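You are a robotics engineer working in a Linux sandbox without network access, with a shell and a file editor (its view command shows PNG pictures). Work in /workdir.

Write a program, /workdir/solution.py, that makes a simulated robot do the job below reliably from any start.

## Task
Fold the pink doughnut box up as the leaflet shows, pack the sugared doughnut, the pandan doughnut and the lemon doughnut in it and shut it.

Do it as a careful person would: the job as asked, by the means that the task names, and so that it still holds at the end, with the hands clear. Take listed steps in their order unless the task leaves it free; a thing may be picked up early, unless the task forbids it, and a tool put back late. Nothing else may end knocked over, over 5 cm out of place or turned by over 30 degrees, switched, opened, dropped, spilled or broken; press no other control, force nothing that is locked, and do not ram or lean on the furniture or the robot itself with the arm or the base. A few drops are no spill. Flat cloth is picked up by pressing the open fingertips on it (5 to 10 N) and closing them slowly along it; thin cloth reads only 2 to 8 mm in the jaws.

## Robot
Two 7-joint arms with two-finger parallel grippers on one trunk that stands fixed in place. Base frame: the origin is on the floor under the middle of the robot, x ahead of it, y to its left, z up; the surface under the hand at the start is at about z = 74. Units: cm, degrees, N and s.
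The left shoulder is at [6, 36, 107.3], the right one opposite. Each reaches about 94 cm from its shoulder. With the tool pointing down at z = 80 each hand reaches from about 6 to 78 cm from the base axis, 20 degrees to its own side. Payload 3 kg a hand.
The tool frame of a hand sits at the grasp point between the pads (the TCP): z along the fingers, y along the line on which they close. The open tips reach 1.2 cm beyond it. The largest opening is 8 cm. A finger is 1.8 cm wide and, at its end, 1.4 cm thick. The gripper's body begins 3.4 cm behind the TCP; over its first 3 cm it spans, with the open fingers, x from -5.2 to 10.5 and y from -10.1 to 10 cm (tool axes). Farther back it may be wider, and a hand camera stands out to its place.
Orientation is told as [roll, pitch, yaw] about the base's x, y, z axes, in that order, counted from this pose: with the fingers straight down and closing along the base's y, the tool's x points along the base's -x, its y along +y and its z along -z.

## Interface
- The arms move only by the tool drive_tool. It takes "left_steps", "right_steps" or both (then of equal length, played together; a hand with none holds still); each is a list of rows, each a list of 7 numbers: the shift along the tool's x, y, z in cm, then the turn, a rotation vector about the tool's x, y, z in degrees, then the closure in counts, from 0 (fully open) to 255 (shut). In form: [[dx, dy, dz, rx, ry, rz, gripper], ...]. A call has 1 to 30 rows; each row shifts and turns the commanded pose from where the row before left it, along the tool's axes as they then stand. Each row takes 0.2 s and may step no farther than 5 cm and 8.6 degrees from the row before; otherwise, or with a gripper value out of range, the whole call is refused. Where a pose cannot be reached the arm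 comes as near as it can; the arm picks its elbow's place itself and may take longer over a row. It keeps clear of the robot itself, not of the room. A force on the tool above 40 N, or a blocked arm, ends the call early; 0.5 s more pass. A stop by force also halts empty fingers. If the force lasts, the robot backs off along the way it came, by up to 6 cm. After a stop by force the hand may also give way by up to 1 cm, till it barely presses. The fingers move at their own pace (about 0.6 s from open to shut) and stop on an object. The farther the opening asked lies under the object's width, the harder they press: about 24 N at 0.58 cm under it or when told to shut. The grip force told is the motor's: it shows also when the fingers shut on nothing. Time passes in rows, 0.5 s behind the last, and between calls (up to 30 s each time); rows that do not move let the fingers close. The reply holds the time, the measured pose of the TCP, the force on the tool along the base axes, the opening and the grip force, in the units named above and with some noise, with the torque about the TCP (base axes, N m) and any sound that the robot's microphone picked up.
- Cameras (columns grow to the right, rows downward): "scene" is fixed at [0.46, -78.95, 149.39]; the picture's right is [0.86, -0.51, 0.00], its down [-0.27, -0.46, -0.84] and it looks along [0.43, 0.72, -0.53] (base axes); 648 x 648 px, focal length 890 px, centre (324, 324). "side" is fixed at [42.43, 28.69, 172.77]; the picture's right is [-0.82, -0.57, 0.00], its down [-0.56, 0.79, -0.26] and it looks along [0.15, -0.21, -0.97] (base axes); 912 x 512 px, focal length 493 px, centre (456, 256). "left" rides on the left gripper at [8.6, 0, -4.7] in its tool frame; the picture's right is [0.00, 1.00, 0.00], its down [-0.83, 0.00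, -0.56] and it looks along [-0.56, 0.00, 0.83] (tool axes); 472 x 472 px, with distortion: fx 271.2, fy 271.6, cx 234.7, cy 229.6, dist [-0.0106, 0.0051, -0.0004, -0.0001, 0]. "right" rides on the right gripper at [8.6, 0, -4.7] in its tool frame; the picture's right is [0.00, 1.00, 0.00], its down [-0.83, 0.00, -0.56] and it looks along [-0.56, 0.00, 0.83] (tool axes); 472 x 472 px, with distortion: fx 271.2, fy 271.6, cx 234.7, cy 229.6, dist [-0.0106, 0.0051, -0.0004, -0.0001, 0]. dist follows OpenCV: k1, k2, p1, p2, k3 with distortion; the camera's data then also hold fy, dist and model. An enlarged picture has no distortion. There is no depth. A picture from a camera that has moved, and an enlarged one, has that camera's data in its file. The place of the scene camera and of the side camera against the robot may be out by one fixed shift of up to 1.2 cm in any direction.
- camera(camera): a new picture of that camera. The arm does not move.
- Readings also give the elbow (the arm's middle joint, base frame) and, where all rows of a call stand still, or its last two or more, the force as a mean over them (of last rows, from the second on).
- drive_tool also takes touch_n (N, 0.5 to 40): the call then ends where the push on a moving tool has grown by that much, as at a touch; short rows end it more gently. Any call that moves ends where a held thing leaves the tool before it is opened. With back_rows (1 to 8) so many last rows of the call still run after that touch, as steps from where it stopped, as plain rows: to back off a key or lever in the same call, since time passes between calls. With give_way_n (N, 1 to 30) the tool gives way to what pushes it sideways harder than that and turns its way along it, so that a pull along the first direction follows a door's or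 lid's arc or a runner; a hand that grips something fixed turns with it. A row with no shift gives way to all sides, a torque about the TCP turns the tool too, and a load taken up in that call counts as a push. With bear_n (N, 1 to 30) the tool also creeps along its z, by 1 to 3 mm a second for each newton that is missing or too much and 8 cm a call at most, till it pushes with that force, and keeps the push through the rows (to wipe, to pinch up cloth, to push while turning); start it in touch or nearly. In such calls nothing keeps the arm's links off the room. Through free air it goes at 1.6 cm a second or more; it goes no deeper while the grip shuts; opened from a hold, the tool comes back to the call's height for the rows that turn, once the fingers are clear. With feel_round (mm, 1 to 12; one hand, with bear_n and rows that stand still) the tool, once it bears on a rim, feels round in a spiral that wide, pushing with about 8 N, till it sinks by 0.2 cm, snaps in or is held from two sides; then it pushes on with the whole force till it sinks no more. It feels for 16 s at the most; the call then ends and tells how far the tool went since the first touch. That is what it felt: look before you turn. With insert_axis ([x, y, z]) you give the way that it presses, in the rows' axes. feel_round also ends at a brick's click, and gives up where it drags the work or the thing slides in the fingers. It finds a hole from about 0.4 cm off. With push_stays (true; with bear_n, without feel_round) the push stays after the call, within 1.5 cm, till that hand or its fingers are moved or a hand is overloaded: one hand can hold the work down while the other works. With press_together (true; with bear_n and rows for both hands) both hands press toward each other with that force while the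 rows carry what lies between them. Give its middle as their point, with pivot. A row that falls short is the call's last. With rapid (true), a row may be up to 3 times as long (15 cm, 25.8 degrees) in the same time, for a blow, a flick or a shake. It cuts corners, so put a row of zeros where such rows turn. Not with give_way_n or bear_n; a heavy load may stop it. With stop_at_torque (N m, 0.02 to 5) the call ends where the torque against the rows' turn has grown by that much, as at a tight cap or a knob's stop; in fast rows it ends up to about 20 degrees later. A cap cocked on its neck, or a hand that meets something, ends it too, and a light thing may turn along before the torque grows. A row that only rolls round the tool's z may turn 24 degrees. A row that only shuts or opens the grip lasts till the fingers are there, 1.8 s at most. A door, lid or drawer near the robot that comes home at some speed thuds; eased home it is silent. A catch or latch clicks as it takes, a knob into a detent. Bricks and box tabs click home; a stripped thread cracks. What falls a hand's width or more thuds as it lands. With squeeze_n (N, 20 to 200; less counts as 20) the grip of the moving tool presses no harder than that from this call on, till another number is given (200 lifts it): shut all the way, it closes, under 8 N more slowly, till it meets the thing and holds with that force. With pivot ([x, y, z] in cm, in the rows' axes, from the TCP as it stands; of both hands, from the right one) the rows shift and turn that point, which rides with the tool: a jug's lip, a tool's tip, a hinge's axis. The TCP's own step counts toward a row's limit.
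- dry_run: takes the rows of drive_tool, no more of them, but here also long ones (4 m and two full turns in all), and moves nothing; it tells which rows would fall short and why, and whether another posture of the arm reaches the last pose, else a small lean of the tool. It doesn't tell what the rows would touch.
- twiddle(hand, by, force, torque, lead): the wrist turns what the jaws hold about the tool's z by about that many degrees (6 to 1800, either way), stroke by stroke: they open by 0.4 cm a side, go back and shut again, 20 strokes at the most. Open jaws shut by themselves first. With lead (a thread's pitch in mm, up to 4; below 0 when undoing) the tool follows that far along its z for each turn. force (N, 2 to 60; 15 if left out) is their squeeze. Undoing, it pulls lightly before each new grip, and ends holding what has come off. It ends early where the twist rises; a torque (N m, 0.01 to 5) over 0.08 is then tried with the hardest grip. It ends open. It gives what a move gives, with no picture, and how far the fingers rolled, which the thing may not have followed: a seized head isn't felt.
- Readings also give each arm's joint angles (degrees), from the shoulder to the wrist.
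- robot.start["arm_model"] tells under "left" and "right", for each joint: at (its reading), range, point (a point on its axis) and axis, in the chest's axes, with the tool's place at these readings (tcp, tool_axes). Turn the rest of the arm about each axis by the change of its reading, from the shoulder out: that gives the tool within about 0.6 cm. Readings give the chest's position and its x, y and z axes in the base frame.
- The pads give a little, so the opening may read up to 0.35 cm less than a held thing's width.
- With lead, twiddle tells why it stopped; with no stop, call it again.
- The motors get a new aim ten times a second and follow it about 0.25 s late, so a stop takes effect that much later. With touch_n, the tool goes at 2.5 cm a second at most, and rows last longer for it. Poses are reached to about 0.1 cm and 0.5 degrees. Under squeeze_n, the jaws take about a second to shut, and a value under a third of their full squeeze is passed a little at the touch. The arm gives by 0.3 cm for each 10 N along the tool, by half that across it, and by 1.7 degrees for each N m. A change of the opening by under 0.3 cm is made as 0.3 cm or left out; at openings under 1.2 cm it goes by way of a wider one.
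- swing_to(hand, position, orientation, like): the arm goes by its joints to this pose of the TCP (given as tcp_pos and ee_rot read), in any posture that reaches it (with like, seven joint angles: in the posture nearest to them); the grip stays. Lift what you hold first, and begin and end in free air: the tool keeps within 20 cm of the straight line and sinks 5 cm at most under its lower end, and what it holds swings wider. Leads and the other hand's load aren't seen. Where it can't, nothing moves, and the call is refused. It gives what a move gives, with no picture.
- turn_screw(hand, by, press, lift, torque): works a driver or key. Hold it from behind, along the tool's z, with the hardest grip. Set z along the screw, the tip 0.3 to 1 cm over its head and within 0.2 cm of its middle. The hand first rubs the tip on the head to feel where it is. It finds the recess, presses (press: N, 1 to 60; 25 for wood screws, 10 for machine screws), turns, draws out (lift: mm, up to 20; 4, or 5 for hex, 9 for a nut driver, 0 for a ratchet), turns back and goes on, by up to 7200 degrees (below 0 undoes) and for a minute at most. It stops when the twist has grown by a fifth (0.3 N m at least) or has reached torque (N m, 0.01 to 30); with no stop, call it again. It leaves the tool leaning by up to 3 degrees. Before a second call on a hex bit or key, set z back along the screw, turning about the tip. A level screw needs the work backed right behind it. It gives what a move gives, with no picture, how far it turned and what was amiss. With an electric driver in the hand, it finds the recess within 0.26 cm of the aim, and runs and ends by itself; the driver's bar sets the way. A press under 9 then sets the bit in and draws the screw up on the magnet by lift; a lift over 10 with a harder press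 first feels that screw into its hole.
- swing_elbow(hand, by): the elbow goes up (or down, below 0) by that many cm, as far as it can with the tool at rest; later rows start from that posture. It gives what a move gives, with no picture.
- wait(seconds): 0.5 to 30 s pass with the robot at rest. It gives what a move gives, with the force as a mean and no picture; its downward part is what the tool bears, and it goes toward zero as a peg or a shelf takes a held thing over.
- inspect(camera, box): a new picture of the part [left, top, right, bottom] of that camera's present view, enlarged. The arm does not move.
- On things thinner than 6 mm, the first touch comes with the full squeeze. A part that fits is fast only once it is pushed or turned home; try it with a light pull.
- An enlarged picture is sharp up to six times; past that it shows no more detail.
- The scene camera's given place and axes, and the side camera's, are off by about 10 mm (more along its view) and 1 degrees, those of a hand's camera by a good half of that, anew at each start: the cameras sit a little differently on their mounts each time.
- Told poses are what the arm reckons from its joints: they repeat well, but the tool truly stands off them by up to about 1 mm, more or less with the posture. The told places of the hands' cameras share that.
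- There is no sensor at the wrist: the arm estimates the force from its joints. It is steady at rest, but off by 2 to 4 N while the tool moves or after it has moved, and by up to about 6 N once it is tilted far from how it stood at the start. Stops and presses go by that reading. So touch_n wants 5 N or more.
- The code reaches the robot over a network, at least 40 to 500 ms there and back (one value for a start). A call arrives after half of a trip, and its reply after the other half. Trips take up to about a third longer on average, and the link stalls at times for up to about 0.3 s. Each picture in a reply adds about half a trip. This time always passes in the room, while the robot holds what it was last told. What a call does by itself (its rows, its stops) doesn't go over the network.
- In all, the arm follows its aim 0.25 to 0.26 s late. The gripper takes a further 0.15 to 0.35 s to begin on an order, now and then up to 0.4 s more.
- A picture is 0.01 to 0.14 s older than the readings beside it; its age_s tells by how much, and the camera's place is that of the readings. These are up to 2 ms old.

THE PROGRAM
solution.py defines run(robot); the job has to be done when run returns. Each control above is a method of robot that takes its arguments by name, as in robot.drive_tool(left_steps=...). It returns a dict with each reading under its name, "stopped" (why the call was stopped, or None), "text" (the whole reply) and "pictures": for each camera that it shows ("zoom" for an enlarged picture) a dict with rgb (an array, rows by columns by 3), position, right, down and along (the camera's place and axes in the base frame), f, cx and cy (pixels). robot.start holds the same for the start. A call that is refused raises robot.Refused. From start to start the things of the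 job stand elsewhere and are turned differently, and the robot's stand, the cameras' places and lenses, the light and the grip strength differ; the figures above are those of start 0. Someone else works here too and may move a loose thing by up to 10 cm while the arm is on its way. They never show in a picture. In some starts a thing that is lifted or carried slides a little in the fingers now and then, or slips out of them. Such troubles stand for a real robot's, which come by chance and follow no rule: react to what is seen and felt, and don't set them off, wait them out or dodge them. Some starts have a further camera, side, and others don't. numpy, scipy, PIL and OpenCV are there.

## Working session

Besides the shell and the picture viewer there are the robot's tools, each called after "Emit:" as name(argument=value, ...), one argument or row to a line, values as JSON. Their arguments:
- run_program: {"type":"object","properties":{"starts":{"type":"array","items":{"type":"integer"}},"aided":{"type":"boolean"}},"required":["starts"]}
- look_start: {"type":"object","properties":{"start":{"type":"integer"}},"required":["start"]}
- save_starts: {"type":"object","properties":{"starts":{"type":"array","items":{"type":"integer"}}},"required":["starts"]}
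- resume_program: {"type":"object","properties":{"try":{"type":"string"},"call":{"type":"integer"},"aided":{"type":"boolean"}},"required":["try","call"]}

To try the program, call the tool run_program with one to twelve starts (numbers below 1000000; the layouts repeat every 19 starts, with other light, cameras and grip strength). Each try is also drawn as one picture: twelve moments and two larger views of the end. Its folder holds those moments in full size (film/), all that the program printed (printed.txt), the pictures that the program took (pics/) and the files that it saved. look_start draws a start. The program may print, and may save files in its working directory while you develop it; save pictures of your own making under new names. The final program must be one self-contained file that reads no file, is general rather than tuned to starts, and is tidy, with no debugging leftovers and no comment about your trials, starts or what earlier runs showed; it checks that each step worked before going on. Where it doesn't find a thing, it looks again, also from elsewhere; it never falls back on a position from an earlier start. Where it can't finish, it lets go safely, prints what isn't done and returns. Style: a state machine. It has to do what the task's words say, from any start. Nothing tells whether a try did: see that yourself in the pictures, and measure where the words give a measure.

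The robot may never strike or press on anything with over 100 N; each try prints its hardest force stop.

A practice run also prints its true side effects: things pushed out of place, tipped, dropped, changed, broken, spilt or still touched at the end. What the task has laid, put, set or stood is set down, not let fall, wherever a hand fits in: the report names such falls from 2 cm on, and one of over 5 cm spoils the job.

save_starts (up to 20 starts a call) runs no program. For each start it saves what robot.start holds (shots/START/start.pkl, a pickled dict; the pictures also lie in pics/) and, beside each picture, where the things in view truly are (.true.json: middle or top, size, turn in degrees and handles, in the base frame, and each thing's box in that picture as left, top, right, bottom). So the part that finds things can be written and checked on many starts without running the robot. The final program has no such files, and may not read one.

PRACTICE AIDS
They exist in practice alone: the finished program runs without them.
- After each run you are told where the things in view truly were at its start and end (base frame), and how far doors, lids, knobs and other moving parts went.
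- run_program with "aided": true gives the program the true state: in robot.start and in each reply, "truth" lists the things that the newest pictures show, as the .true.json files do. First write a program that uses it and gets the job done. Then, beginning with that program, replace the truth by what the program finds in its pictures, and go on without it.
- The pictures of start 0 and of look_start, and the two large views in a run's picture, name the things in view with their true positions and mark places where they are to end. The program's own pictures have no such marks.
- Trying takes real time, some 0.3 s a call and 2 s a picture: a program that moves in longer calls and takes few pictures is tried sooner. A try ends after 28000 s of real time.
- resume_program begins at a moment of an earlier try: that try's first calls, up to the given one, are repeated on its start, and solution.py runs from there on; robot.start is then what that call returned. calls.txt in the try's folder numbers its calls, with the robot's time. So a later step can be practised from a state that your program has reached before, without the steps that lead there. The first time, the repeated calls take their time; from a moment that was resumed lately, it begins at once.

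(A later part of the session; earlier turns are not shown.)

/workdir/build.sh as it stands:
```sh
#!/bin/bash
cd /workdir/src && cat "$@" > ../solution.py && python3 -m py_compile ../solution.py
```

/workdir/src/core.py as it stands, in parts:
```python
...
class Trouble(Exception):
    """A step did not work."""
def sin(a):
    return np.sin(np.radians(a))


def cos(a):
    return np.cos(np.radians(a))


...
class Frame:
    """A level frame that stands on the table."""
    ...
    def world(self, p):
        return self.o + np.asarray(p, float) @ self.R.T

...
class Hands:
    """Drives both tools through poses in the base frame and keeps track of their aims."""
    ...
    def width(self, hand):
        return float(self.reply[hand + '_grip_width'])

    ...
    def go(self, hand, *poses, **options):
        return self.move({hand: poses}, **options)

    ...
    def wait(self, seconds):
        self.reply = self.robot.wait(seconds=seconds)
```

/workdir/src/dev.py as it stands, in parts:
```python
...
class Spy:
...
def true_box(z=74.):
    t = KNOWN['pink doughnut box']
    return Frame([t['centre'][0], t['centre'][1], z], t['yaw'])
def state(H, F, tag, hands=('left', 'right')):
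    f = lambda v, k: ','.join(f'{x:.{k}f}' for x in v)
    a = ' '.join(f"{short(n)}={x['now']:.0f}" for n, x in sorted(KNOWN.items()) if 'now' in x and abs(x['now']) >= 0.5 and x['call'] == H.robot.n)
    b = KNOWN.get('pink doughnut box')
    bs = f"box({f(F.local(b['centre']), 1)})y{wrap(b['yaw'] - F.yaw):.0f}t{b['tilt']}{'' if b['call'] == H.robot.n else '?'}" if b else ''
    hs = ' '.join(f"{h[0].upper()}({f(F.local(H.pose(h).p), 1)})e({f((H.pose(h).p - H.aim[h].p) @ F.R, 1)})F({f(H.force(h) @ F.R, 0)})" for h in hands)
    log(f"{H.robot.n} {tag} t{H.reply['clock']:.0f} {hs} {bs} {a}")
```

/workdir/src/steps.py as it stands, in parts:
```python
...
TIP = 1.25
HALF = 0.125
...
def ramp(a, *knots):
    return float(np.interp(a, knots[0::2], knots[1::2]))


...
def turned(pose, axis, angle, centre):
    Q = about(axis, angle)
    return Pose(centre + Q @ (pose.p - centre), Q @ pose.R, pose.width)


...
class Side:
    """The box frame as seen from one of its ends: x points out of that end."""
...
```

```bash
cd /workdir && ./lg 200
```

```text
2 150 t152 L(-0.9,2.5,4.5)e(0.1,0.3,0.6)F(-5,6,17) R(19.7,-0.3,1.8)e(0.0,0.1,0.7)F(1,-7,19) box(0.0,0.0,0.1)y0t0 back=143 front=84 LbackE=-12 lid=1 RbackE=-12 RfrontE=-1 Rinner=1 Rtop=-1
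3 held t183 L(-0.9,2.3,4.1)e(0.1,0.1,0.2)F(-3,2,10) R(19.7,-0.3,1.8)e(0.0,0.1,0.7)F(1,-7,19) box(0.0,0.0,0.1)y0t0 back=147 front=84 LbackE=-26 lid=1 RbackE=-26 RfrontE=-1 Rinner=1 Rtop=-1
4 held t214 L(-0.9,2.3,4.1)e(0.1,0.1,0.2)F(-3,2,10) R(19.7,-0.3,1.8)e(0.0,0.1,0.7)F(1,-6,19) box(0.0,0.0,0.1)y0t0 back=147 front=84 LbackE=-26 lid=1 RbackE=-26 RfrontE=-1 Rinner=1 Rtop=-1
5 rest t219 L(3.9,13.9,19.6)e(0.0,-0.0,0.0)F(-3,-0,1) R(19.7,-0.3,1.8)e(0.0,0.1,0.7)F(0,-5,19) box(0.0,0.0,0.2)y0t0 back=87 front=84 lid=1 RbackE=-12 RfrontE=-1 Rinner=1 Router=-1 tuck=1
7 end t230 L(-12.3,23.4,33.9)e(-0.1,0.0,-0.1)F(-1,-2,0) R(31.8,-24.5,29.9)e(-0.3,-0.3,-0.1)F(-2,-0,-0) box(0.0,0.0,0.1)y0t0 back=87 LbackE=-12 lid=1 RfrontE=-1 tuck=1
9 pinch t236 L(0.2,-5.7,4.2)e(0.2,-0.0,0.0)F(-1,0,1) R(31.8,-24.4,29.9)e(-0.3,-0.3,-0.1)F(-1,-0,-1) box(-0.1,0.1,0.2)y0t0 back=84 front=90 LbackE=-12 LfrontE=-1 lid=1 RbackE=-12 RfrontE=-1
10 dragged t239 L(-0.1,6.5,4.2)e(0.1,-0.0,0.0)F(-1,-1,2) R(31.8,-24.5,29.9)e(-0.3,-0.3,-0.1)F(-1,-1,-1) box(3.8,10.5,0.2)y-47t0 back=81 front=90 LbackE=-12 LfrontE=-1 lid=0 RbackE=-12 RfrontE=-1
15 pinch t249 L(-5.4,-5.6,5.0)e(0.1,0.1,0.3)F(-1,-4,9) R(44.6,-3.4,29.9)e(-0.1,-0.4,-0.1)F(-2,-0,0) box(0.0,0.0,0.1)y0t0 back=79 front=90 LbackE=-12 LfrontE=-1 RfrontE=-1
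18 ear90 t258 R(16.8,-2.4,3.6)e(-0.0,-0.1,-0.1)F(3,-0,0) box(-0.2,0.3,0.1)y2t0 back=79 front=90 LbackE=-12 LfrontE=-1 RbackE=-12 RfrontE=98
19 ear150 t260 R(13.7,-3.0,3.6)e(-0.1,-0.1,-0.1)F(-0,1,-2) box(-0.1,0.2,0.1)y1t0 back=79 front=90 LfrontE=-1 RbackE=-12 RfrontE=160
21 rest t284 R(18.9,-4.2,3.7)e(-0.1,-0.2,-0.0)F(-2,0,1) box(-0.1,0.1,0.1)y0t0 back=79 front=90 LbackE=-12 LfrontE=-1 RbackE=-12 RfrontE=94
23 near t290 R(21.1,9.9,5.9)e(0.1,-0.1,-0.1)F(2,0,2) box(-0.1,0.1,0.1)y0t0 back=79 front=90 LbackE=-12 LfrontE=-1 RbackE=-12
24 behind t292 R(15.3,10.3,3.7)e(0.1,-0.1,-0.1)F(1,-1,0) box(-0.1,0.1,0.1)y0t0 back=79 front=90 LfrontE=-1 RbackE=-12 RfrontE=94
25 ear90 t295 R(12.1,2.2,3.6)e(-0.0,-0.1,-0.1)F(3,2,2) box(-0.1,0.1,0.2)y0t0 back=89 front=90 LbackE=-12 LfrontE=-1 RbackE=90 RfrontE=94
26 ear120 t298 R(10.7,1.7,3.7)e(-0.0,-0.1,-0.0)F(5,-0,1) box(-0.1,0.1,0.2)y0t0 back=91 front=90 LbackE=-12 LfrontE=-1 RbackE=117 RfrontE=94
27 ear155 t300 R(9.5,2.9,3.6)e(0.0,-0.0,-0.1)F(3,-0,2) box(-0.1,0.1,0.1)y0t0 back=84 front=90 LfrontE=-1 RbackE=143 RfrontE=94
29 rest t324 R(14.4,3.7,3.7)e(0.0,-0.2,-0.1)F(2,0,-1) box(-0.1,0.1,0.1)y0t0 back=81 front=90 LfrontE=-1 RbackE=83 RfrontE=94
31 away t329 R(28.0,-0.2,16.0)e(-0.0,-0.2,-0.0)F(-1,1,0) box(-0.1,0.1,0.1)y0t0 back=81 front=90 LbackE=-12 LfrontE=-1 RfrontE=94
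37 pinch t345 L(-20.2,-3.1,30.0)e(0.0,-0.0,-0.0)F(-1,-2,1) box(0.1,-0.1,0.1)y-1t0 back=80 front=90 LfrontE=-1 RbackE=83 RfrontE=94
40 ear90 t352 L(-16.7,-2.2,3.7)e(0.1,0.1,0.0)F(-3,-3,1) box(0.2,0.2,0.2)y-2t0 back=80 front=90 LbackE=-12 LfrontE=94 RbackE=83 RfrontE=94
41 ear150 t354 L(-13.7,-2.8,3.7)e(0.1,0.1,0.0)F(-3,-1,1) box(0.1,-0.0,0.2)y-1t0 back=80 front=90 LbackE=-12 LfrontE=153 RbackE=83 RfrontE=94
43 rest t378 L(-18.9,-4.0,3.7)e(0.1,-0.0,-0.0)F(-2,-1,0) box(0.1,-0.1,0.1)y0t0 back=80 front=90 LbackE=-12 LfrontE=90 RbackE=83 RfrontE=94
45 near t384 L(-21.0,10.1,6.0)e(0.0,0.1,0.0)F(-2,-2,-2) box(0.1,-0.0,0.1)y-1t0 back=80 front=90 LbackE=-12 RbackE=83 RfrontE=94
46 behind t386 L(-15.2,10.6,3.8)e(0.1,0.1,0.1)F(-2,-1,-2) box(0.1,-0.0,0.1)y-1t0 back=80 front=90 LbackE=-12 RbackE=83 RfrontE=94
47 ear90 t389 L(-12.0,2.4,3.8)e(0.1,0.1,0.1)F(-4,-1,-2) box(0.1,-0.1,0.1)y0t0 back=90 front=90 LbackE=89 LfrontE=90 RbackE=83 RfrontE=94
48 ear120 t391 L(-10.6,1.8,3.8)e(0.1,0.0,0.1)F(-4,-1,-2) box(0.1,-0.0,0.1)y-1t0 back=92 front=90 LbackE=117 LfrontE=90 RbackE=83 RfrontE=94
49 ear155 t394 L(-9.5,3.1,3.8)e(0.0,0.1,0.1)F(-3,-2,-1) box(0.1,-0.0,0.1)y-1t0 back=83 front=90 LbackE=142 LfrontE=90 RbackE=83 RfrontE=94
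51 rest t417 L(-14.3,3.9,3.8)e(0.0,0.1,0.0)F(-1,-2,-1) box(0.1,-0.0,0.1)y-1t0 back=82 front=90 LbackE=84 LfrontE=90 RbackE=83 RfrontE=94
52 behind wall t420 L(-9.9,11.6,4.6)e(0.1,0.1,0.1)F(-2,-2,-2) box(0.1,-0.0,0.1)y-1t0 back=82 front=90 LbackE=84 RbackE=83 RfrontE=94
53 erect t423 L(-10.1,8.5,4.7)e(-0.1,0.2,0.2)F(-4,2,-0) box(0.1,-0.1,0.1)y0t0 back=92 front=90 LbackE=84 LfrontE=90 RbackE=83 RfrontE=94
54 erected t425 L(-20.9,10.1,6.1)e(0.1,0.1,0.1)F(-2,-2,-2) box(0.1,-0.1,0.1)y0t0 back=88 front=90 LbackE=84 RbackE=83 RfrontE=94
55 away t429 L(-27.9,0.0,16.1)e(0.1,0.0,0.1)F(-3,-1,1) box(0.1,-0.1,0.1)y-1t0 back=87 front=90 LfrontE=90 RbackE=83 RfrontE=94
58 push t438 L(-25.0,-0.1,1.3)e(-0.0,0.0,0.1)F(-7,-2,-0) box(0.2,-0.1,0.1)y0t0 back=87 front=90 LbackE=84 RbackE=83 RfrontE=94
59 walk t441 L(-24.8,0.6,1.7)e(-0.0,0.2,0.1)F(-7,-1,1) box(0.3,-0.0,0.1)y-1t0 back=86 front=90 LbackE=84 Linner=2 Louter=1 Ltop=2 RbackE=83 RfrontE=94
60 up t444 L(-23.2,-0.0,6.5)e(0.2,-0.1,0.1)F(-3,-2,-0) box(0.2,-0.0,0.1)y-1t0 back=86 front=90 LbackE=84 LfrontE=90 Linner=13 Louter=16 Ltop=14 RbackE=83 RfrontE=94
61 to70 t447 L(-16.3,0.0,12.3)e(0.1,0.0,0.1)F(-3,-1,-1) box(0.2,-0.0,0.2)y-1t0 back=85 front=90 LbackE=85 LfrontE=90 Linner=7 Louter=63 Ltop=8 RbackE=83 RfrontE=94
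63 rest t465 L(-23.1,-0.0,6.2)e(0.2,-0.0,-0.0)F(-1,-2,-0) box(0.1,-0.0,0.1)y-1t0 back=85 front=90 LbackE=84 LfrontE=90 Linner=1 Louter=34 Ltop=1 RbackE=83 RfrontE=94
64 away t469 L(-29.8,0.0,12.0)e(0.2,0.0,0.0)F(-1,-3,1) box(0.1,-0.0,0.1)y-1t0 back=85 front=90 LfrontE=90 Linner=1 Ltop=1 RbackE=83 RfrontE=94
66 to85 t476 L(-16.9,-0.4,11.4)e(0.1,0.1,0.1)F(-2,-2,0) box(0.1,-0.0,0.1)y-1t0 back=84 front=90 LbackE=88 LfrontE=90 Linner=4 Louter=83 Ltop=5 RbackE=83 RfrontE=94
67 to140 t478 L(-12.4,-0.6,9.7)e(0.2,0.1,0.1)F(-2,-1,2) box(0.1,-0.0,0.1)y-1t0 back=84 front=90 LbackE=90 LfrontE=90 Linner=13 Louter=90 Ltop=37 RbackE=83 RfrontE=94
68 to180 t479 L(-10.6,-0.9,8.2)e(0.2,0.0,0.2)F(-3,-2,2) box(0.2,-0.0,0.1)y-1t0 back=84 front=90 LbackE=90 LfrontE=90 Linner=10 Louter=90 Ltop=74 RbackE=83 RfrontE=94
69 to200 t481 L(-10.7,-0.9,7.2)e(0.3,0.1,0.1)F(-0,-2,3) box(0.1,-0.0,0.1)y-1t0 back=84 front=90 LbackE=90 LfrontE=90 Linner=14 Louter=90 Ltop=92 RbackE=83 RfrontE=94
70 backed t483 L(-8.8,-0.8,7.2)e(0.2,0.1,0.1)F(-1,-2,3) box(0.1,-0.0,0.1)y-1t0 back=86 front=90 LbackE=90 LfrontE=90 Linner=9 Louter=90 Ltop=97 RbackE=83 RfrontE=94
72 clamp3.8 3.78 t487 L(-8.8,-0.7,4.3)e(0.2,0.1,0.2)F(-2,-2,3) box(0.1,-0.0,0.1)y-1t0 back=86 front=90 LbackE=90 LfrontE=90 Linner=43 Louter=90 Ltop=99 RbackE=83 RfrontE=94
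   ! 73 stopped in row 3 (left hand): the held thing left the tool; the commanded pose is now the measured one
75 clamp2.6 2.48 t492 L(-9.5,-0.7,3.7)e(0.1,0.1,0.2)F(2,-2,7) box(0.1,-0.0,0.1)y-1t0 back=86 front=90 LbackE=90 LfrontE=90 Linner=61 Louter=90 Ltop=99 RbackE=83 RfrontE=94
77 clamp1.5 1.92 t495 L(-9.8,-0.7,3.8)e(0.2,0.1,0.5)F(3,-4,12) box(0.1,-0.0,0.1)y-1t0 back=86 front=90 LbackE=89 LfrontE=90 Linner=81 Louter=89 Ltop=85 RbackE=83 RfrontE=94
79 clamp0 1.8 t497 L(-10.0,-0.7,3.8)e(0.4,0.1,0.6)F(8,-4,15) box(0.0,0.0,0.1)y-1t0 back=86 front=90 LbackE=89 LfrontE=90 Linner=86 Louter=89 Ltop=82 RbackE=83 RfrontE=94
81 clamp2.2 2.2 t500 L(-10.2,-0.7,3.7)e(0.2,0.1,0.6)F(4,-7,17) box(0.0,0.0,0.2)y-1t0 back=86 front=90 LbackE=89 LfrontE=89 Linner=92 Louter=89 Ltop=78 RbackE=83 RfrontE=94
82 away t502 L(-24.0,-3.0,14.0)e(-0.0,-0.0,-0.0)F(-2,-2,1) box(0.1,-0.0,0.3)y-1t1 back=86 front=90 Linner=52 Ltop=58 RbackE=83 RfrontE=94 Router=1
```

```bash
cd /workdir && cat > src/exp.py <<'EOF'

def run(robot):
    H = Hands(Spy(robot)); box = true_box()
    S = Side(box, 'left')
    note = lambda tag: state(H, box, tag + f' w{H.width("left")}', ['left'])
    H.closure['right'] = 255
    def pose(x, z, lean, at, width):
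        upright = S.pose([x, -.8, z], -90, lean, 0, at, width)
        return turned(upright, S.box.R[:, 0], 8, S.box.world([0, -.8, z]))
    for x, z, w in ((9.05, 4.0, 3.8), (9.6, 3.8, 2.6), (10.1, 3.9, 1.5), (10.4, 4.0, 0)):
        for _ in range(3):
            if H.go(S.hand, pose(x, z, 0, (0, 0, 0), w), step=.4, may_stop=True): break
            if 'force' in H.reply['stopped']: raise Trouble('force')
        H.wait(.5); note(f'clamp{w}')
    for k in range(3):
        H.wait(5); note('wait')
    for z in (3.8, 3.6, 3.4, 3.2):
        H.go(S.hand, pose(10.4, z, 0, (0, 0, 0), 0), may_stop=True); note(f'z{z}')
    H.go(S.hand, pose(10.4, 3.2, 0, (0, 0, 0), 2.2), may_stop=True); H.wait(1); note('open')
    H.go(S.hand, pose(10.4, 9, 0, (0, 0, 0), 3), S.pose([24, -3, 14], -90)); note('away')
EOF
./build.sh core.py dev.py steps.py exp.py
```

```text
(no output)
```

Emit:
resume_program(
  try="runs/045_start5",
  call=97,
  aided=true,
)

```text
start 5: the program ran to its end; ended at 525 s after 18 calls; force stops 0; side effects: donut box front is still touched; picture: runs/046_start5/film.png
truly, at the start (base frame, cm): pink doughnut box middle [43.1, 25.9, 74.1], turned -90.0 degrees; sugared doughnut middle [41.5, -21.7, 76.3], turned -46.0 degrees; pink doughnut box inside top [43.5, 25.9, 74.3], turned -90.0 degrees; pandan doughnut middle [47.8, -15.5, 76.3], turned -46.0 degrees; lemon doughnut middle [54.1, -9.4, 76.3], turned -46.0 degrees; pink doughnut box front wall middle [34.2, 25.8, 74.1], turned to 0.0 degrees (shut 90.0, open 0.0); pink doughnut box back wall middle [52.0, 25.9, 74.1], turned to -0.0 degrees (shut 90.0, open 0.0); pink doughnut box left outer wall middle [43.0, 40.0, 74.1], turned to -0.0 degrees (shut 90.0,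 open 0.0); serving board middle [47.8, -15.5, 74.6], turned -46.0 degrees; pink doughnut box left front ear middle [34.3, 38.8, 74.1], turned to -0.0 degrees (shut 90.0, open 0.0); pink doughnut box left back ear middle [51.8, 38.9, 74.1], turned to 0.0 degrees (shut 90.0, open 0.0); pink doughnut box left wall top middle [43.0, 43.5, 74.1], turned to 0.0 degrees (shut 90.0, open 0.0); pink doughnut box right outer wall middle [43.2, 11.8, 74.1], turned to -0.0 degrees (shut 90.0, open 0.0); pink doughnut box left inner wall middle [43.0, 47.1, 74.1], turned to 0.0 degrees (shut 90.0, open 0.0); pink doughnut box right front ear middle [34.4, 12.8, 74.1], turned to -0.0 degrees (shut 90.0, open 0.0); pink doughnut box lid middle [60.7, 25.9, 74.1], turned to -0.0 degrees (shut 90.0, open 0.0)
truly, at the end (base frame, cm): pink doughnut box middle [51.0, 24.7, 74.2], turned -91.0 degrees; sugared doughnut middle [41.5, -21.7, 76.3], turned -46.0 degrees; pink doughnut box inside top [51.4, 24.7, 74.3], turned -91.0 degrees; pandan doughnut middle [47.8, -15.5, 76.3], turned -46.0 degrees; lemon doughnut middle [54.1, -9.4, 76.3], turned -46.0 degrees; pink doughnut box front wall middle [45.4, 24.7, 77.4], turned to 90.0 degrees (shut 90.0, open 0.0); pink doughnut box right front ear middle [47.8, 14.4, 77.3], turned to 94.2 degrees (shut 90.0, open 0.0); pink doughnut box right back ear middle [54.4, 13.8, 77.5], turned to 82.9 degrees (shut 90.0, open 0.0); pink doughnut box right outer wall middle [50.9, 10.6, 74.2], turned to 0.1 degrees (shut 90.0, open 0.0); pink doughnut box back wall middle [57.0, 24.6, 77.4], turned to 85.1 degrees (shut 90.0, open 0.0); pink doughnut box left wall top middle [51.2, 39.5, 79.6], turned to 54.4 degrees (shut 90.0, open 0.0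); pink doughnut box left inner wall middle [51.2, 36.2, 80.6], turned to 61.1 degrees (shut 90.0, open 0.0); pink doughnut box lid middle [57.7, 24.6, 86.1], turned to 0.2 degrees (shut 90.0, open 0.0); pink doughnut box left lid wing middle [57.8, 36.7, 86.1], turned to 0.1 degrees (shut 90.0, open 0.0); pink doughnut box right lid wing middle [57.6, 12.5, 86.1], turned to 0.1 degrees (shut 90.0, open 0.0); pink doughnut box left front ear middle [48.0, 35.2, 77.3], turned to 89.0 degrees (shut 90.0, open 0.0)
truly, parts that move: pink doughnut box front wall turns from 90 (shut) to 0 (open) degrees: 0 at the start, 0 to 90.2 on the way, 90 at the end; pink doughnut box back wall turns from 90 (shut) to 0 (open) degrees: -0 at the start, -0 to 146.9 on the way, 85.1 at the end; pink doughnut box left outer wall turns from 90 (shut) to 0 (open) degrees: -0 at the start, -0 to 90.4 on the way, 89.3 at the end; pink doughnut box left front ear turns from 90 (shut) to 0 (open) degrees: -0 at the start, -0.7 to 153.1 on the way, 89 at the end; pink doughnut box left back ear turns from 90 (shut) to 0 (open) degrees: 0 at the start, -26 to 142.2 on the way, 89.4 at the end; pink doughnut box left wall top turns from 90 (shut) to 0 (open) degrees: 0 at the start, 0 to 99 on the way, 54.4 at the end; pink doughnut box right outer wall turns from 90 (shut) to 0 (open) degrees: -0 at the start, -0.6 to 0.2 on the way, 0.1 at the end; pink doughnut box left inner wall turns from 90 (shut) to 0 (open) degrees: 0 at the start, 0 to 108.6 on the way, 61.1 at the end
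```

```bash
cd /workdir && ./lg 200
```

```text
2 clamp3.8 w3.78 t487 L(-9.1,-0.8,4.0)e(-0.0,-0.0,0.0)F(-1,-2,3) box(0.0,0.0,0.1)y0t0 back=86 front=90 LbackE=90 LfrontE=90 Linner=47 Louter=90 Ltop=99 RbackE=83 RfrontE=94
4 clamp2.6 w2.6 t490 L(-9.5,-0.8,3.8)e(0.1,-0.0,-0.0)F(-1,-3,2) box(0.0,0.0,0.1)y0t0 back=86 front=90 LbackE=90 LfrontE=90 Linner=60 Louter=90 Ltop=99 RbackE=83 RfrontE=94
6 clamp1.5 w1.71 t494 L(-10.1,-0.8,4.0)e(0.0,-0.0,0.1)F(2,-3,4) box(-0.1,-0.0,0.1)y0t0 back=86 front=90 LbackE=89 LfrontE=90 Linner=89 Louter=89 Ltop=80 RbackE=83 RfrontE=94
8 clamp0 w0.9 t497 L(-10.4,-0.8,4.1)e(0.0,-0.0,0.1)F(-1,-4,6) box(-0.1,-0.0,0.1)y0t0 back=86 front=90 LbackE=90 LfrontE=90 Linner=109 Louter=90 Ltop=72 RbackE=83 RfrontE=94
9 wait w0.9 t503 L(-10.4,-0.8,4.1)e(0.0,-0.0,0.1)F(-1,-2,5) box(-0.1,-0.0,0.2)y0t0 back=86 front=90 LbackE=90 LfrontE=90 Linner=108 Louter=90 Ltop=72 RbackE=83 RfrontE=94
10 wait w0.9 t508 L(-10.4,-0.8,4.1)e(0.0,-0.0,0.1)F(-0,-3,6) box(0.0,-0.1,0.1)y0t0 back=86 front=90 LbackE=90 LfrontE=90 Linner=108 Louter=90 Ltop=72 RbackE=83 RfrontE=94
11 wait w0.9 t514 L(-10.4,-0.8,4.1)e(0.0,-0.0,0.1)F(-0,-3,4) box(0.0,-0.1,0.1)y0t0 back=86 front=90 LbackE=90 LfrontE=90 Linner=108 Louter=90 Ltop=72 RbackE=83 RfrontE=94
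12 z3.8 w0.9 t515 L(-10.4,-0.8,4.1)e(0.0,-0.0,0.3)F(-1,-4,10) box(0.0,-0.1,0.1)y0t0 back=86 front=90 LbackE=90 LfrontE=90 Linner=108 Louter=90 Ltop=72 RbackE=83 RfrontE=94
13 z3.6 w0.9 t516 L(-10.4,-0.8,4.1)e(0.0,-0.0,0.5)F(-1,-6,14) box(0.0,-0.1,0.1)y0t0 back=86 front=90 LbackE=90 LfrontE=90 Linner=108 Louter=90 Ltop=72 RbackE=83 RfrontE=94
14 z3.4 w0.9 t518 L(-10.4,-0.8,4.1)e(0.0,-0.0,0.7)F(-1,-7,19) box(0.0,-0.1,0.1)y0t0 back=86 front=90 LbackE=90 LfrontE=90 Linner=108 Louter=90 Ltop=72 RbackE=83 RfrontE=94
15 z3.2 w0.9 t519 L(-10.4,-0.8,4.1)e(0.0,-0.0,0.9)F(-1,-9,24) box(0.0,0.0,0.1)y0t0 back=86 front=90 LbackE=90 LfrontE=90 Linner=108 Louter=90 Ltop=72 RbackE=83 RfrontE=94
17 open w2.23 t523 L(-10.4,-0.8,4.1)e(0.0,0.0,0.9)F(-1,-3,1) box(0.0,-0.1,0.1)y1t0 back=86 front=90 LbackE=89 LfrontE=90 Linner=96 Louter=89 Ltop=75 RbackE=83 RfrontE=94
18 away w3.04 t525 L(-24.1,-3.1,14.0)e(-0.1,-0.1,-0.0)F(-0,-2,0) box(0.0,-0.1,0.1)y0t0 back=85 front=90 Linner=61 Ltop=54 RbackE=83 RfrontE=94
```

```bash
cd /workdir && cat > src/exp.py <<'EOF'

def run(robot):
    H = Hands(Spy(robot)); box = true_box()
    S = Side(box, 'left')
    note = lambda tag: state(H, box, tag + f' w{H.width("left")} g{H.reply["left_grip_force"]}', ['left'])
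    H.closure['right'] = 255; H.closure['left'] = 255
    def pose(x, z, lean, at, width):
        upright = S.pose([x, -.8, z], -90, lean, 0, at, width)
        return turned(upright, S.box.R[:, 0], 8, S.box.world([0, -.8, z]))
    H.go(S.hand, pose(10.4, 4.0, 0, (0, 0, 0), .9), may_stop=True); H.wait(1); note('eased')
    for z in (3.8, 3.6, 3.4, 3.2, 3.0):
        H.go(S.hand, pose(10.4, z, 0, (0, 0, 0), .9), may_stop=True); note(f'z{z}')
    H.go(S.hand, pose(10.4, 3.2, 0, (0, 0, 0), 2.2), may_stop=True); H.wait(1); note('open')
    H.go(S.hand, pose(10.4, 9, 0, (0, 0, 0), 3), S.pose([24, -3, 14], -90)); note('away')
EOF
./build.sh core.py dev.py steps.py exp.py
```

```text
(no output)
```

Emit:
resume_program(
  try="runs/046_start5",
  call=105,
  aided=true,
)

```text
start 5: the program ran to its end; ended at 512 s after 10 calls; force stops 0; side effects: donut box front is still touched; picture: runs/047_start5/film.png
truly, at the start (base frame, cm): pink doughnut box middle [43.1, 25.9, 74.1], turned -90.0 degrees; sugared doughnut middle [41.5, -21.7, 76.3], turned -46.0 degrees; pink doughnut box inside top [43.5, 25.9, 74.3], turned -90.0 degrees; pandan doughnut middle [47.8, -15.5, 76.3], turned -46.0 degrees; lemon doughnut middle [54.1, -9.4, 76.3], turned -46.0 degrees; pink doughnut box front wall middle [34.2, 25.8, 74.1], turned to 0.0 degrees (shut 90.0, open 0.0); pink doughnut box back wall middle [52.0, 25.9, 74.1], turned to -0.0 degrees (shut 90.0, open 0.0); pink doughnut box left outer wall middle [43.0, 40.0, 74.1], turned to -0.0 degrees (shut 90.0, open 0.0); serving board middle [47.8, -15.5, 74.6], turned -46.0 degrees; pink doughnut box left front ear middle [34.3, 38.8, 74.1], turned to -0.0 degrees (shut 90.0, open 0.0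); pink doughnut box left back ear middle [51.8, 38.9, 74.1], turned to 0.0 degrees (shut 90.0, open 0.0); pink doughnut box left wall top middle [43.0, 43.5, 74.1], turned to 0.0 degrees (shut 90.0, open 0.0); pink doughnut box right outer wall middle [43.2, 11.8, 74.1], turned to -0.0 degrees (shut 90.0, open 0.0); pink doughnut box left inner wall middle [43.0, 47.1, 74.1], turned to 0.0 degrees (shut 90.0, open 0.0); pink doughnut box right front ear middle [34.4, 12.8, 74.1], turned to -0.0 degrees (shut 90.0, open 0.0); pink doughnut box lid middle [60.7, 25.9, 74.1], turned to -0.0 degrees (shut 90.0, open 0.0)
truly, at the end (base frame, cm): pink doughnut box middle [51.0, 24.7, 74.2], turned -91.0 degrees; sugared doughnut middle [41.5, -21.7, 76.3], turned -46.0 degrees; pink doughnut box inside top [51.4, 24.7, 74.3], turned -91.0 degrees; pandan doughnut middle [47.8, -15.5, 76.3], turned -46.0 degrees; lemon doughnut middle [54.1, -9.4, 76.3], turned -46.0 degrees; pink doughnut box front wall middle [45.4, 24.8, 77.4], turned to 90.0 degrees (shut 90.0, open 0.0); pink doughnut box right front ear middle [47.8, 14.4, 77.3], turned to 94.2 degrees (shut 90.0, open 0.0); pink doughnut box right back ear middle [54.2, 13.9, 77.4], turned to 82.9 degrees (shut 90.0, open 0.0); pink doughnut box right outer wall middle [50.9, 10.6, 74.2], turned to 0.1 degrees (shut 90.0, open 0.0); pink doughnut box back wall middle [56.8, 24.7, 77.4], turned to 87.9 degrees (shut 90.0, open 0.0); pink doughnut box right wall top middle [50.8, 7.0, 74.2], turned to -0.2 degrees (shut 90.0, open 0.0); pink doughnut box lid middle [57.1, 24.7, 86.1], turned to 0.2 degrees (shut 90.0, open 0.0); pink doughnut box left lid wing middle [57.2, 36.8, 86.2], turned to 0.1 degrees (shut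 90.0, open 0.0); pink doughnut box right lid wing middle [57.0, 12.5, 86.2], turned to 0.1 degrees (shut 90.0, open 0.0); pink doughnut box left wall top middle [51.1, 35.2, 80.7], turned to 88.1 degrees (shut 90.0, open 0.0); pink doughnut box left front ear middle [48.0, 35.3, 77.3], turned to 89.5 degrees (shut 90.0, open 0.0)
truly, parts that move: pink doughnut box front wall turns from 90 (shut) to 0 (open) degrees: 0 at the start, 0 to 90 on the way, 90 at the end; pink doughnut box back wall turns from 90 (shut) to 0 (open) degrees: -0 at the start, -0 to 87.9 on the way, 87.9 at the end; pink doughnut box left outer wall turns from 90 (shut) to 0 (open) degrees: -0 at the start, -0 to 90.3 on the way, 89.6 at the end; pink doughnut box left front ear turns from 90 (shut) to 0 (open) degrees: -0 at the start, -0 to 90.1 on the way, 89.5 at the end; pink doughnut box left back ear turns from 90 (shut) to 0 (open) degrees: 0 at the start, 0 to 0 on the way, 0 at the end; pink doughnut box left wall top turns from 90 (shut) to 0 (open) degrees: 0 at the start, 0 to 99 on the way, 88.1 at the end; pink doughnut box right outer wall turns from 90 (shut) to 0 (open) degrees: -0 at the start, -0 to 0.1 on the way, 0.1 at the end; pink doughnut box left inner wall turns from 90 (shut) to 0 (open) degrees: 0 at the start, 0 to 108.9 on the way, 91.3 at the end
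```

```bash
cd /workdir && ./lg 200
```

```text
2 eased w0.93 g8.0 t500 L(-10.4,-0.9,3.9)e(-0.0,-0.1,-0.1)F(2,-3,0) box(0.0,-0.1,0.1)y0t0 back=86 front=90 LfrontE=90 Linner=109 Louter=90 Ltop=71 RbackE=83 RfrontE=94
3 z3.8 w0.93 g8.9 t502 L(-10.4,-0.9,3.9)e(-0.0,-0.1,0.1)F(2,-6,6) box(0.0,-0.1,0.1)y0t0 back=86 front=90 LfrontE=90 Linner=108 Louter=90 Ltop=72 RbackE=83 RfrontE=94
   ! 4 heard: click, click
4 z3.6 w0.96 g9.0 t503 L(-10.4,-0.8,3.8)e(-0.0,-0.0,0.2)F(0,-4,9) box(0.0,-0.1,0.1)y0t0 back=86 front=90 LfrontE=90 Linner=100 Louter=90 Ltop=80 RbackE=83 RfrontE=94
5 z3.4 w0.93 g8.7 t504 L(-10.4,-0.8,3.7)e(0.0,-0.0,0.3)F(1,-6,14) box(0.0,-0.1,0.1)y0t0 back=88 front=90 LfrontE=90 Linner=100 Louter=90 Ltop=81 RbackE=83 RfrontE=94
6 z3.2 w0.96 g8.5 t505 L(-10.4,-0.8,3.7)e(0.0,-0.0,0.5)F(-0,-8,18) box(0.0,-0.1,0.1)y0t0 back=88 front=90 LfrontE=90 Linner=100 Louter=90 Ltop=81 RbackE=83 RfrontE=94
7 z3.0 w0.96 g8.8 t506 L(-10.4,-0.8,3.7)e(0.0,-0.0,0.7)F(-1,-9,23) box(0.0,-0.1,0.1)y0t0 back=88 front=90 LfrontE=90 Linner=96 Louter=90 Ltop=85 RbackE=83 RfrontE=94
9 open w2.26 g0.0 t510 L(-10.4,-0.8,3.6)e(0.0,-0.0,0.4)F(-1,-6,15) box(0.0,-0.1,0.1)y0t0 back=88 front=90 LfrontE=90 Linner=91 Louter=90 Ltop=89 RbackE=83 RfrontE=94
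10 away w3.04 g0.0 t512 L(-24.0,-3.0,13.9)e(0.0,-0.0,-0.1)F(-2,-2,1) box(0.1,-0.1,0.2)y0t0 back=88 front=90 LfrontE=90 Ltop=88 RbackE=83 RfrontE=94
```

```bash
cd /workdir && cat > clear.py <<'EOF'
"""Offline clearance of a hand against the box's panels (box frame = base frame)."""
import numpy as np, cv2
def rot(axis, a):
    axis = np.array(axis, float); axis /= np.linalg.norm(axis)
    return cv2.Rodrigues(axis * np.radians(a))[0]
def mirror(P): return [(-x, y) for x, y in P]
EAR = [(10.5,11.95),(13.3,11.75),(15.75,10.35),(15.75,6.4),(15.35,6.0),(10.5,6.0)]
WING = [(9.7,22.45),(15.3,20.45),(15.3,17.05),(14.3,15.6),(13.3,14.4),(12.3,13.4),(10.7,12.55),(9.7,12.4)]
R = lambda x0, x1, y0, y1: [(x0,y0),(x1,y0),(x1,y1),(x0,y1)]
P = {'base': (None, None, None, R(-10.82,10.82,-5.65,5.65)),
     'front': ('base', (0,-5.65), (-1,0), R(-10.5,10.5,-12.15,-5.65)),
     'back': ('base', (0,5.65), (1,0), R(-10.5,10.5,5.65,12.16)),
     'lid': ('back', (0,12.16), (1,0), R(-9.8,9.8,12.16,23.11)),
     'tuck': ('lid', (0,23.11), (1,0), [(-9.27,23.11),(9.27,23.11),(9.27,26.6),(8.57,28.3),(6.87,29),(-6.87,29),(-8.57,28.3),(-9.27,26.6)])}
for s, k in (('R', 1), ('L', -1)):
    m = (lambda Q: Q) if k > 0 else mirror
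    P[s+'frontE'] = ('front', (k*10.5,0), (0,-k), m([(x,-y) for x, y in EAR]))
    P[s+'backE'] = ('back', (k*10.5,0), (0,-k), m(EAR))
    P[s+'outer'] = ('base', (k*10.82,0), (0,-k), m(R(10.82,17.34,-5.8,5.8)))
    P[s+'top'] = (s+'outer', (k*17.34,0), (0,-k), m(R(17.34,18,-5.4,5.4)))
    P[s+'inner'] = (s+'top', (k*18,0), (0,-k), m(R(18,24.4,-5.3,5.3)))
    P[s+'wing'] = ('lid', (k*9.7,0), (0,-k), m(WING))
def samples(poly, d=.3):
    poly = np.array(poly, np.float32); out = []
    for a, b in zip(poly, np.roll(poly, -1, 0)):
        n = int(np.linalg.norm(b - a) / d) + 1; out += [a + (b - a) * i / n for i in range(n)]
    lo, hi = poly.min(0), poly.max(0)
    out += [(x, y) for x in np.arange(lo[0], hi[0], 2*d) for y in np.arange(lo[1], hi[1], 2*d) if cv2.pointPolygonTest(poly, (float(x), float(y)), False) > 0]
    return np.c_[np.array(out), np.full(len(out), .125)]
PTS = {n: samples(v[3]) for n, v in P.items()}
FOLDED = dict(front=90, back=90, **{s+n: 90 for s in 'RL' for n in ('frontE','backE','outer','top','inner')})
def place(ang):
    T = {}
    for n, (par, pt, ax, _) in P.items():
        if par is None: T[n] = (np.eye(3), np.zeros(3)); continue
        Q = rot([*ax, 0], ang.get(n, 0)); c = np.array([*pt, .125]); R0, t0 = T[par]
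        T[n] = (R0 @ Q, R0 @ (c - Q @ c) + t0)
    return {n: PTS[n] @ T[n][0].T + T[n][1] for n in P}
def sbox(p, lo, hi):
    q = np.maximum(np.array(lo) - p, p - np.array(hi))
    return np.linalg.norm(np.maximum(q, 0), axis=1) + np.minimum(q.max(1), 0)
def parts(p, w):
    a = p.copy(); a[:, 1] = abs(a[:, 1]) - w / 2
    s = a.copy(); s[:, 1] -= np.interp(-s[:, 2], [.5, 2.2], [0, 1.22])
    b = p.copy(); b[:, 0] = abs(b[:, 0]) - np.interp(-b[:, 2], [3.4, 6], [2, 3.1])
    A, B = np.array([3, 0, -9.]), np.array([9.3, 0, -6.4]); t = np.clip((p - A) @ (B - A) / ((B - A) @ (B - A)), 0, 1)
    cyl = np.c_[np.hypot(p[:, 0], p[:, 1]), 0 * p[:, 0], p[:, 2]]
    return {'tip': sbox(a, [-.88, 0, -.5], [.88, 1.38, 1.25]), 'finger': sbox(s, [-.88, 0, -3.4], [.88, 1.38, -.5]),
            'body': sbox(b, [-9, -10.2, -12.6], [0, 10.2, -3.4]), 'black': sbox(p, [-5.2, -1.6, -8.9], [-2.7, 1.6, -4.6]),
            'cam': np.linalg.norm(p - B, axis=1) - 2, 'stalk': np.linalg.norm(p - A - t[:, None] * (B - A), axis=1) - .6,
            'wrist': sbox(cyl, [-9, -9, -30], [5.5, 9, -12.6])}
TABLE = np.array([(x, y, 0) for x in np.arange(-45, 45, .7) for y in np.arange(-35, 35, .7)])
def clearance(pose, w, ang, limit=1.0, extra={}):
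    out = []
    for n, Q in {**place(ang), 'table': TABLE, **extra}.items():
        for k, d in parts((Q - pose.p) @ pose.R, w).items():
            m = d.min() - (.125 if n in P else 0)
            if m < limit: out.append((round(float(m), 1), k, n))
    return ' '.join(f'{k}/{n}:{m}' for m, k, n in sorted(out))
EOF
cat > /tmp/t1.py <<'EOF'
import sys; sys.path.insert(0,'/workdir')
exec(open('/workdir/src/core.py').read()); exec(open('/workdir/src/steps.py').read())
from clear import *
S=Side(Frame([0,0,0],0),'right')
def tuckpose(L,t,r=4.7,x=4,out=0):
    p=np.array([x,5.65-10.95*sin(L)-r*sin(L+t),6.63+10.95*cos(L)+r*cos(L+t)])
    return turned(S.pose(p,0,out),np.array([1.,0,0]),L+t,p)
for L,t in [(0,0),(-15,30),(-30,60),(-45,90),(-55,110),(-60,120),(-65,130),(-65,135),(-50,130),(-40,120)]:
    print(L,t,clearance(tuckpose(L,t),.25,dict(FOLDED,lid=L,tuck=t,Rwing=93,Lwing=93)))
def wingpose(e,w,lean=80):
    r=ramp(e,60,4.3,120,3.4)
    return S.pose([9.7+r*cos(e)+HALF*sin(e),5.65-r*sin(e)+HALF*cos(e),13.2],180,lean,0,at=(.88,-(w/2+1.38*ramp(e,70,1,110,0)),TIP),width=w)
for e,w in [(0,6.5),(30,6.5),(60,6.5),(90,6.5),(110,6.3),(130,4.4),(145,2.8),(155,1.7)]:
    print('wing',e,clearance(wingpose(e,w),w,dict(FOLDED,Rwing=e)))
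for y,z,lean in [(-3,5,25),(-3,5,15),(-2.5,5,30),(-3.2,4.6,15)]:
    print('hold',y,z,lean,clearance(S.pose([-10.5,y,z],-90,lean),.93,dict(FOLDED,Rwing=93,Lwing=93,tuck=90),1.5))
EOF
python3 /tmp/t1.py
```

```text
0 0 tip/tuck:-0.0 finger/tuck:0.1
-15 30 tip/tuck:-0.0 finger/tuck:0.1
-30 60 tip/tuck:-0.0 finger/tuck:0.1
-45 90 tip/tuck:-0.0 finger/tuck:0.1
-55 110 tip/tuck:-0.0 finger/tuck:0.1
-60 120 tip/tuck:-0.0 finger/tuck:0.1
-65 130 tip/tuck:-0.0 finger/tuck:0.1 body/back:0.9 body/lid:0.9
-65 135 tip/tuck:-0.0 finger/tuck:0.1 body/back:0.2 body/lid:0.2
-50 130 tip/tuck:-0.0 finger/tuck:0.1 body/front:0.8 body/back:0.9 body/lid:0.9
-40 120 tip/tuck:-0.0 finger/tuck:0.1
wing 0 tip/Rwing:-0.0 finger/Rwing:0.3
wing 30 tip/Rwing:0.1 finger/Rwing:0.9
wing 60 tip/Rwing:0.1
wing 90 tip/Rwing:0.1
wing 110 tip/Rwing:0.1
wing 130 tip/Rwing:0.2
wing 145 tip/Rwing:0.2 finger/lid:0.6 tip/lid:0.6
wing 155 tip/lid:0.0 finger/lid:0.1 tip/Rwing:0.2 finger/Rwing:0.5
hold -3 5 25 finger/Linner:0.0 tip/Linner:0.0 tip/Louter:0.0 finger/Louter:0.1 black/Lwing:0.2 tip/LfrontE:0.3 finger/LfrontE:0.4 body/Louter:0.6 finger/Ltop:0.6 body/front:0.7 finger/front:0.7 tip/Ltop:0.7 body/Linner:0.8 body/Ltop:0.8 body/LfrontE:0.9
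hold -3 5 15 black/Lwing:-0.6 finger/Linner:0.0 finger/Louter:0.0 tip/Linner:0.0 tip/Louter:0.0 finger/LfrontE:0.3 tip/LfrontE:0.3 finger/Ltop:0.7 tip/Ltop:0.8 body/Louter:1.0 body/front:1.0 body/Linner:1.1 body/Ltop:1.1 finger/front:1.1 body/LfrontE:1.2
hold -2.5 5 30 finger/Linner:0.0 finger/Louter:0.0 tip/Linner:0.0 tip/Louter:0.0 black/Lwing:0.2 body/Louter:0.2 body/front:0.3 finger/LfrontE:0.3 tip/LfrontE:0.3 body/Ltop:0.4 body/LfrontE:0.5 body/Linner:0.5 finger/Ltop:0.6 tip/Ltop:0.7 finger/front:0.9 tip/LbackE:1.5
hold -3.2 4.6 15 black/Lwing:-0.4 finger/Linner:0.0 finger/Louter:0.0 tip/Linner:-0.0 tip/Louter:0.0 finger/LfrontE:0.3 tip/LfrontE:0.3 body/Louter:0.6 body/Ltop:0.7 body/front:0.7 body/Linner:0.8 finger/front:0.8 body/LfrontE:0.9 finger/Ltop:1.0 tip/Ltop:1.2 tip/front:1.3
```

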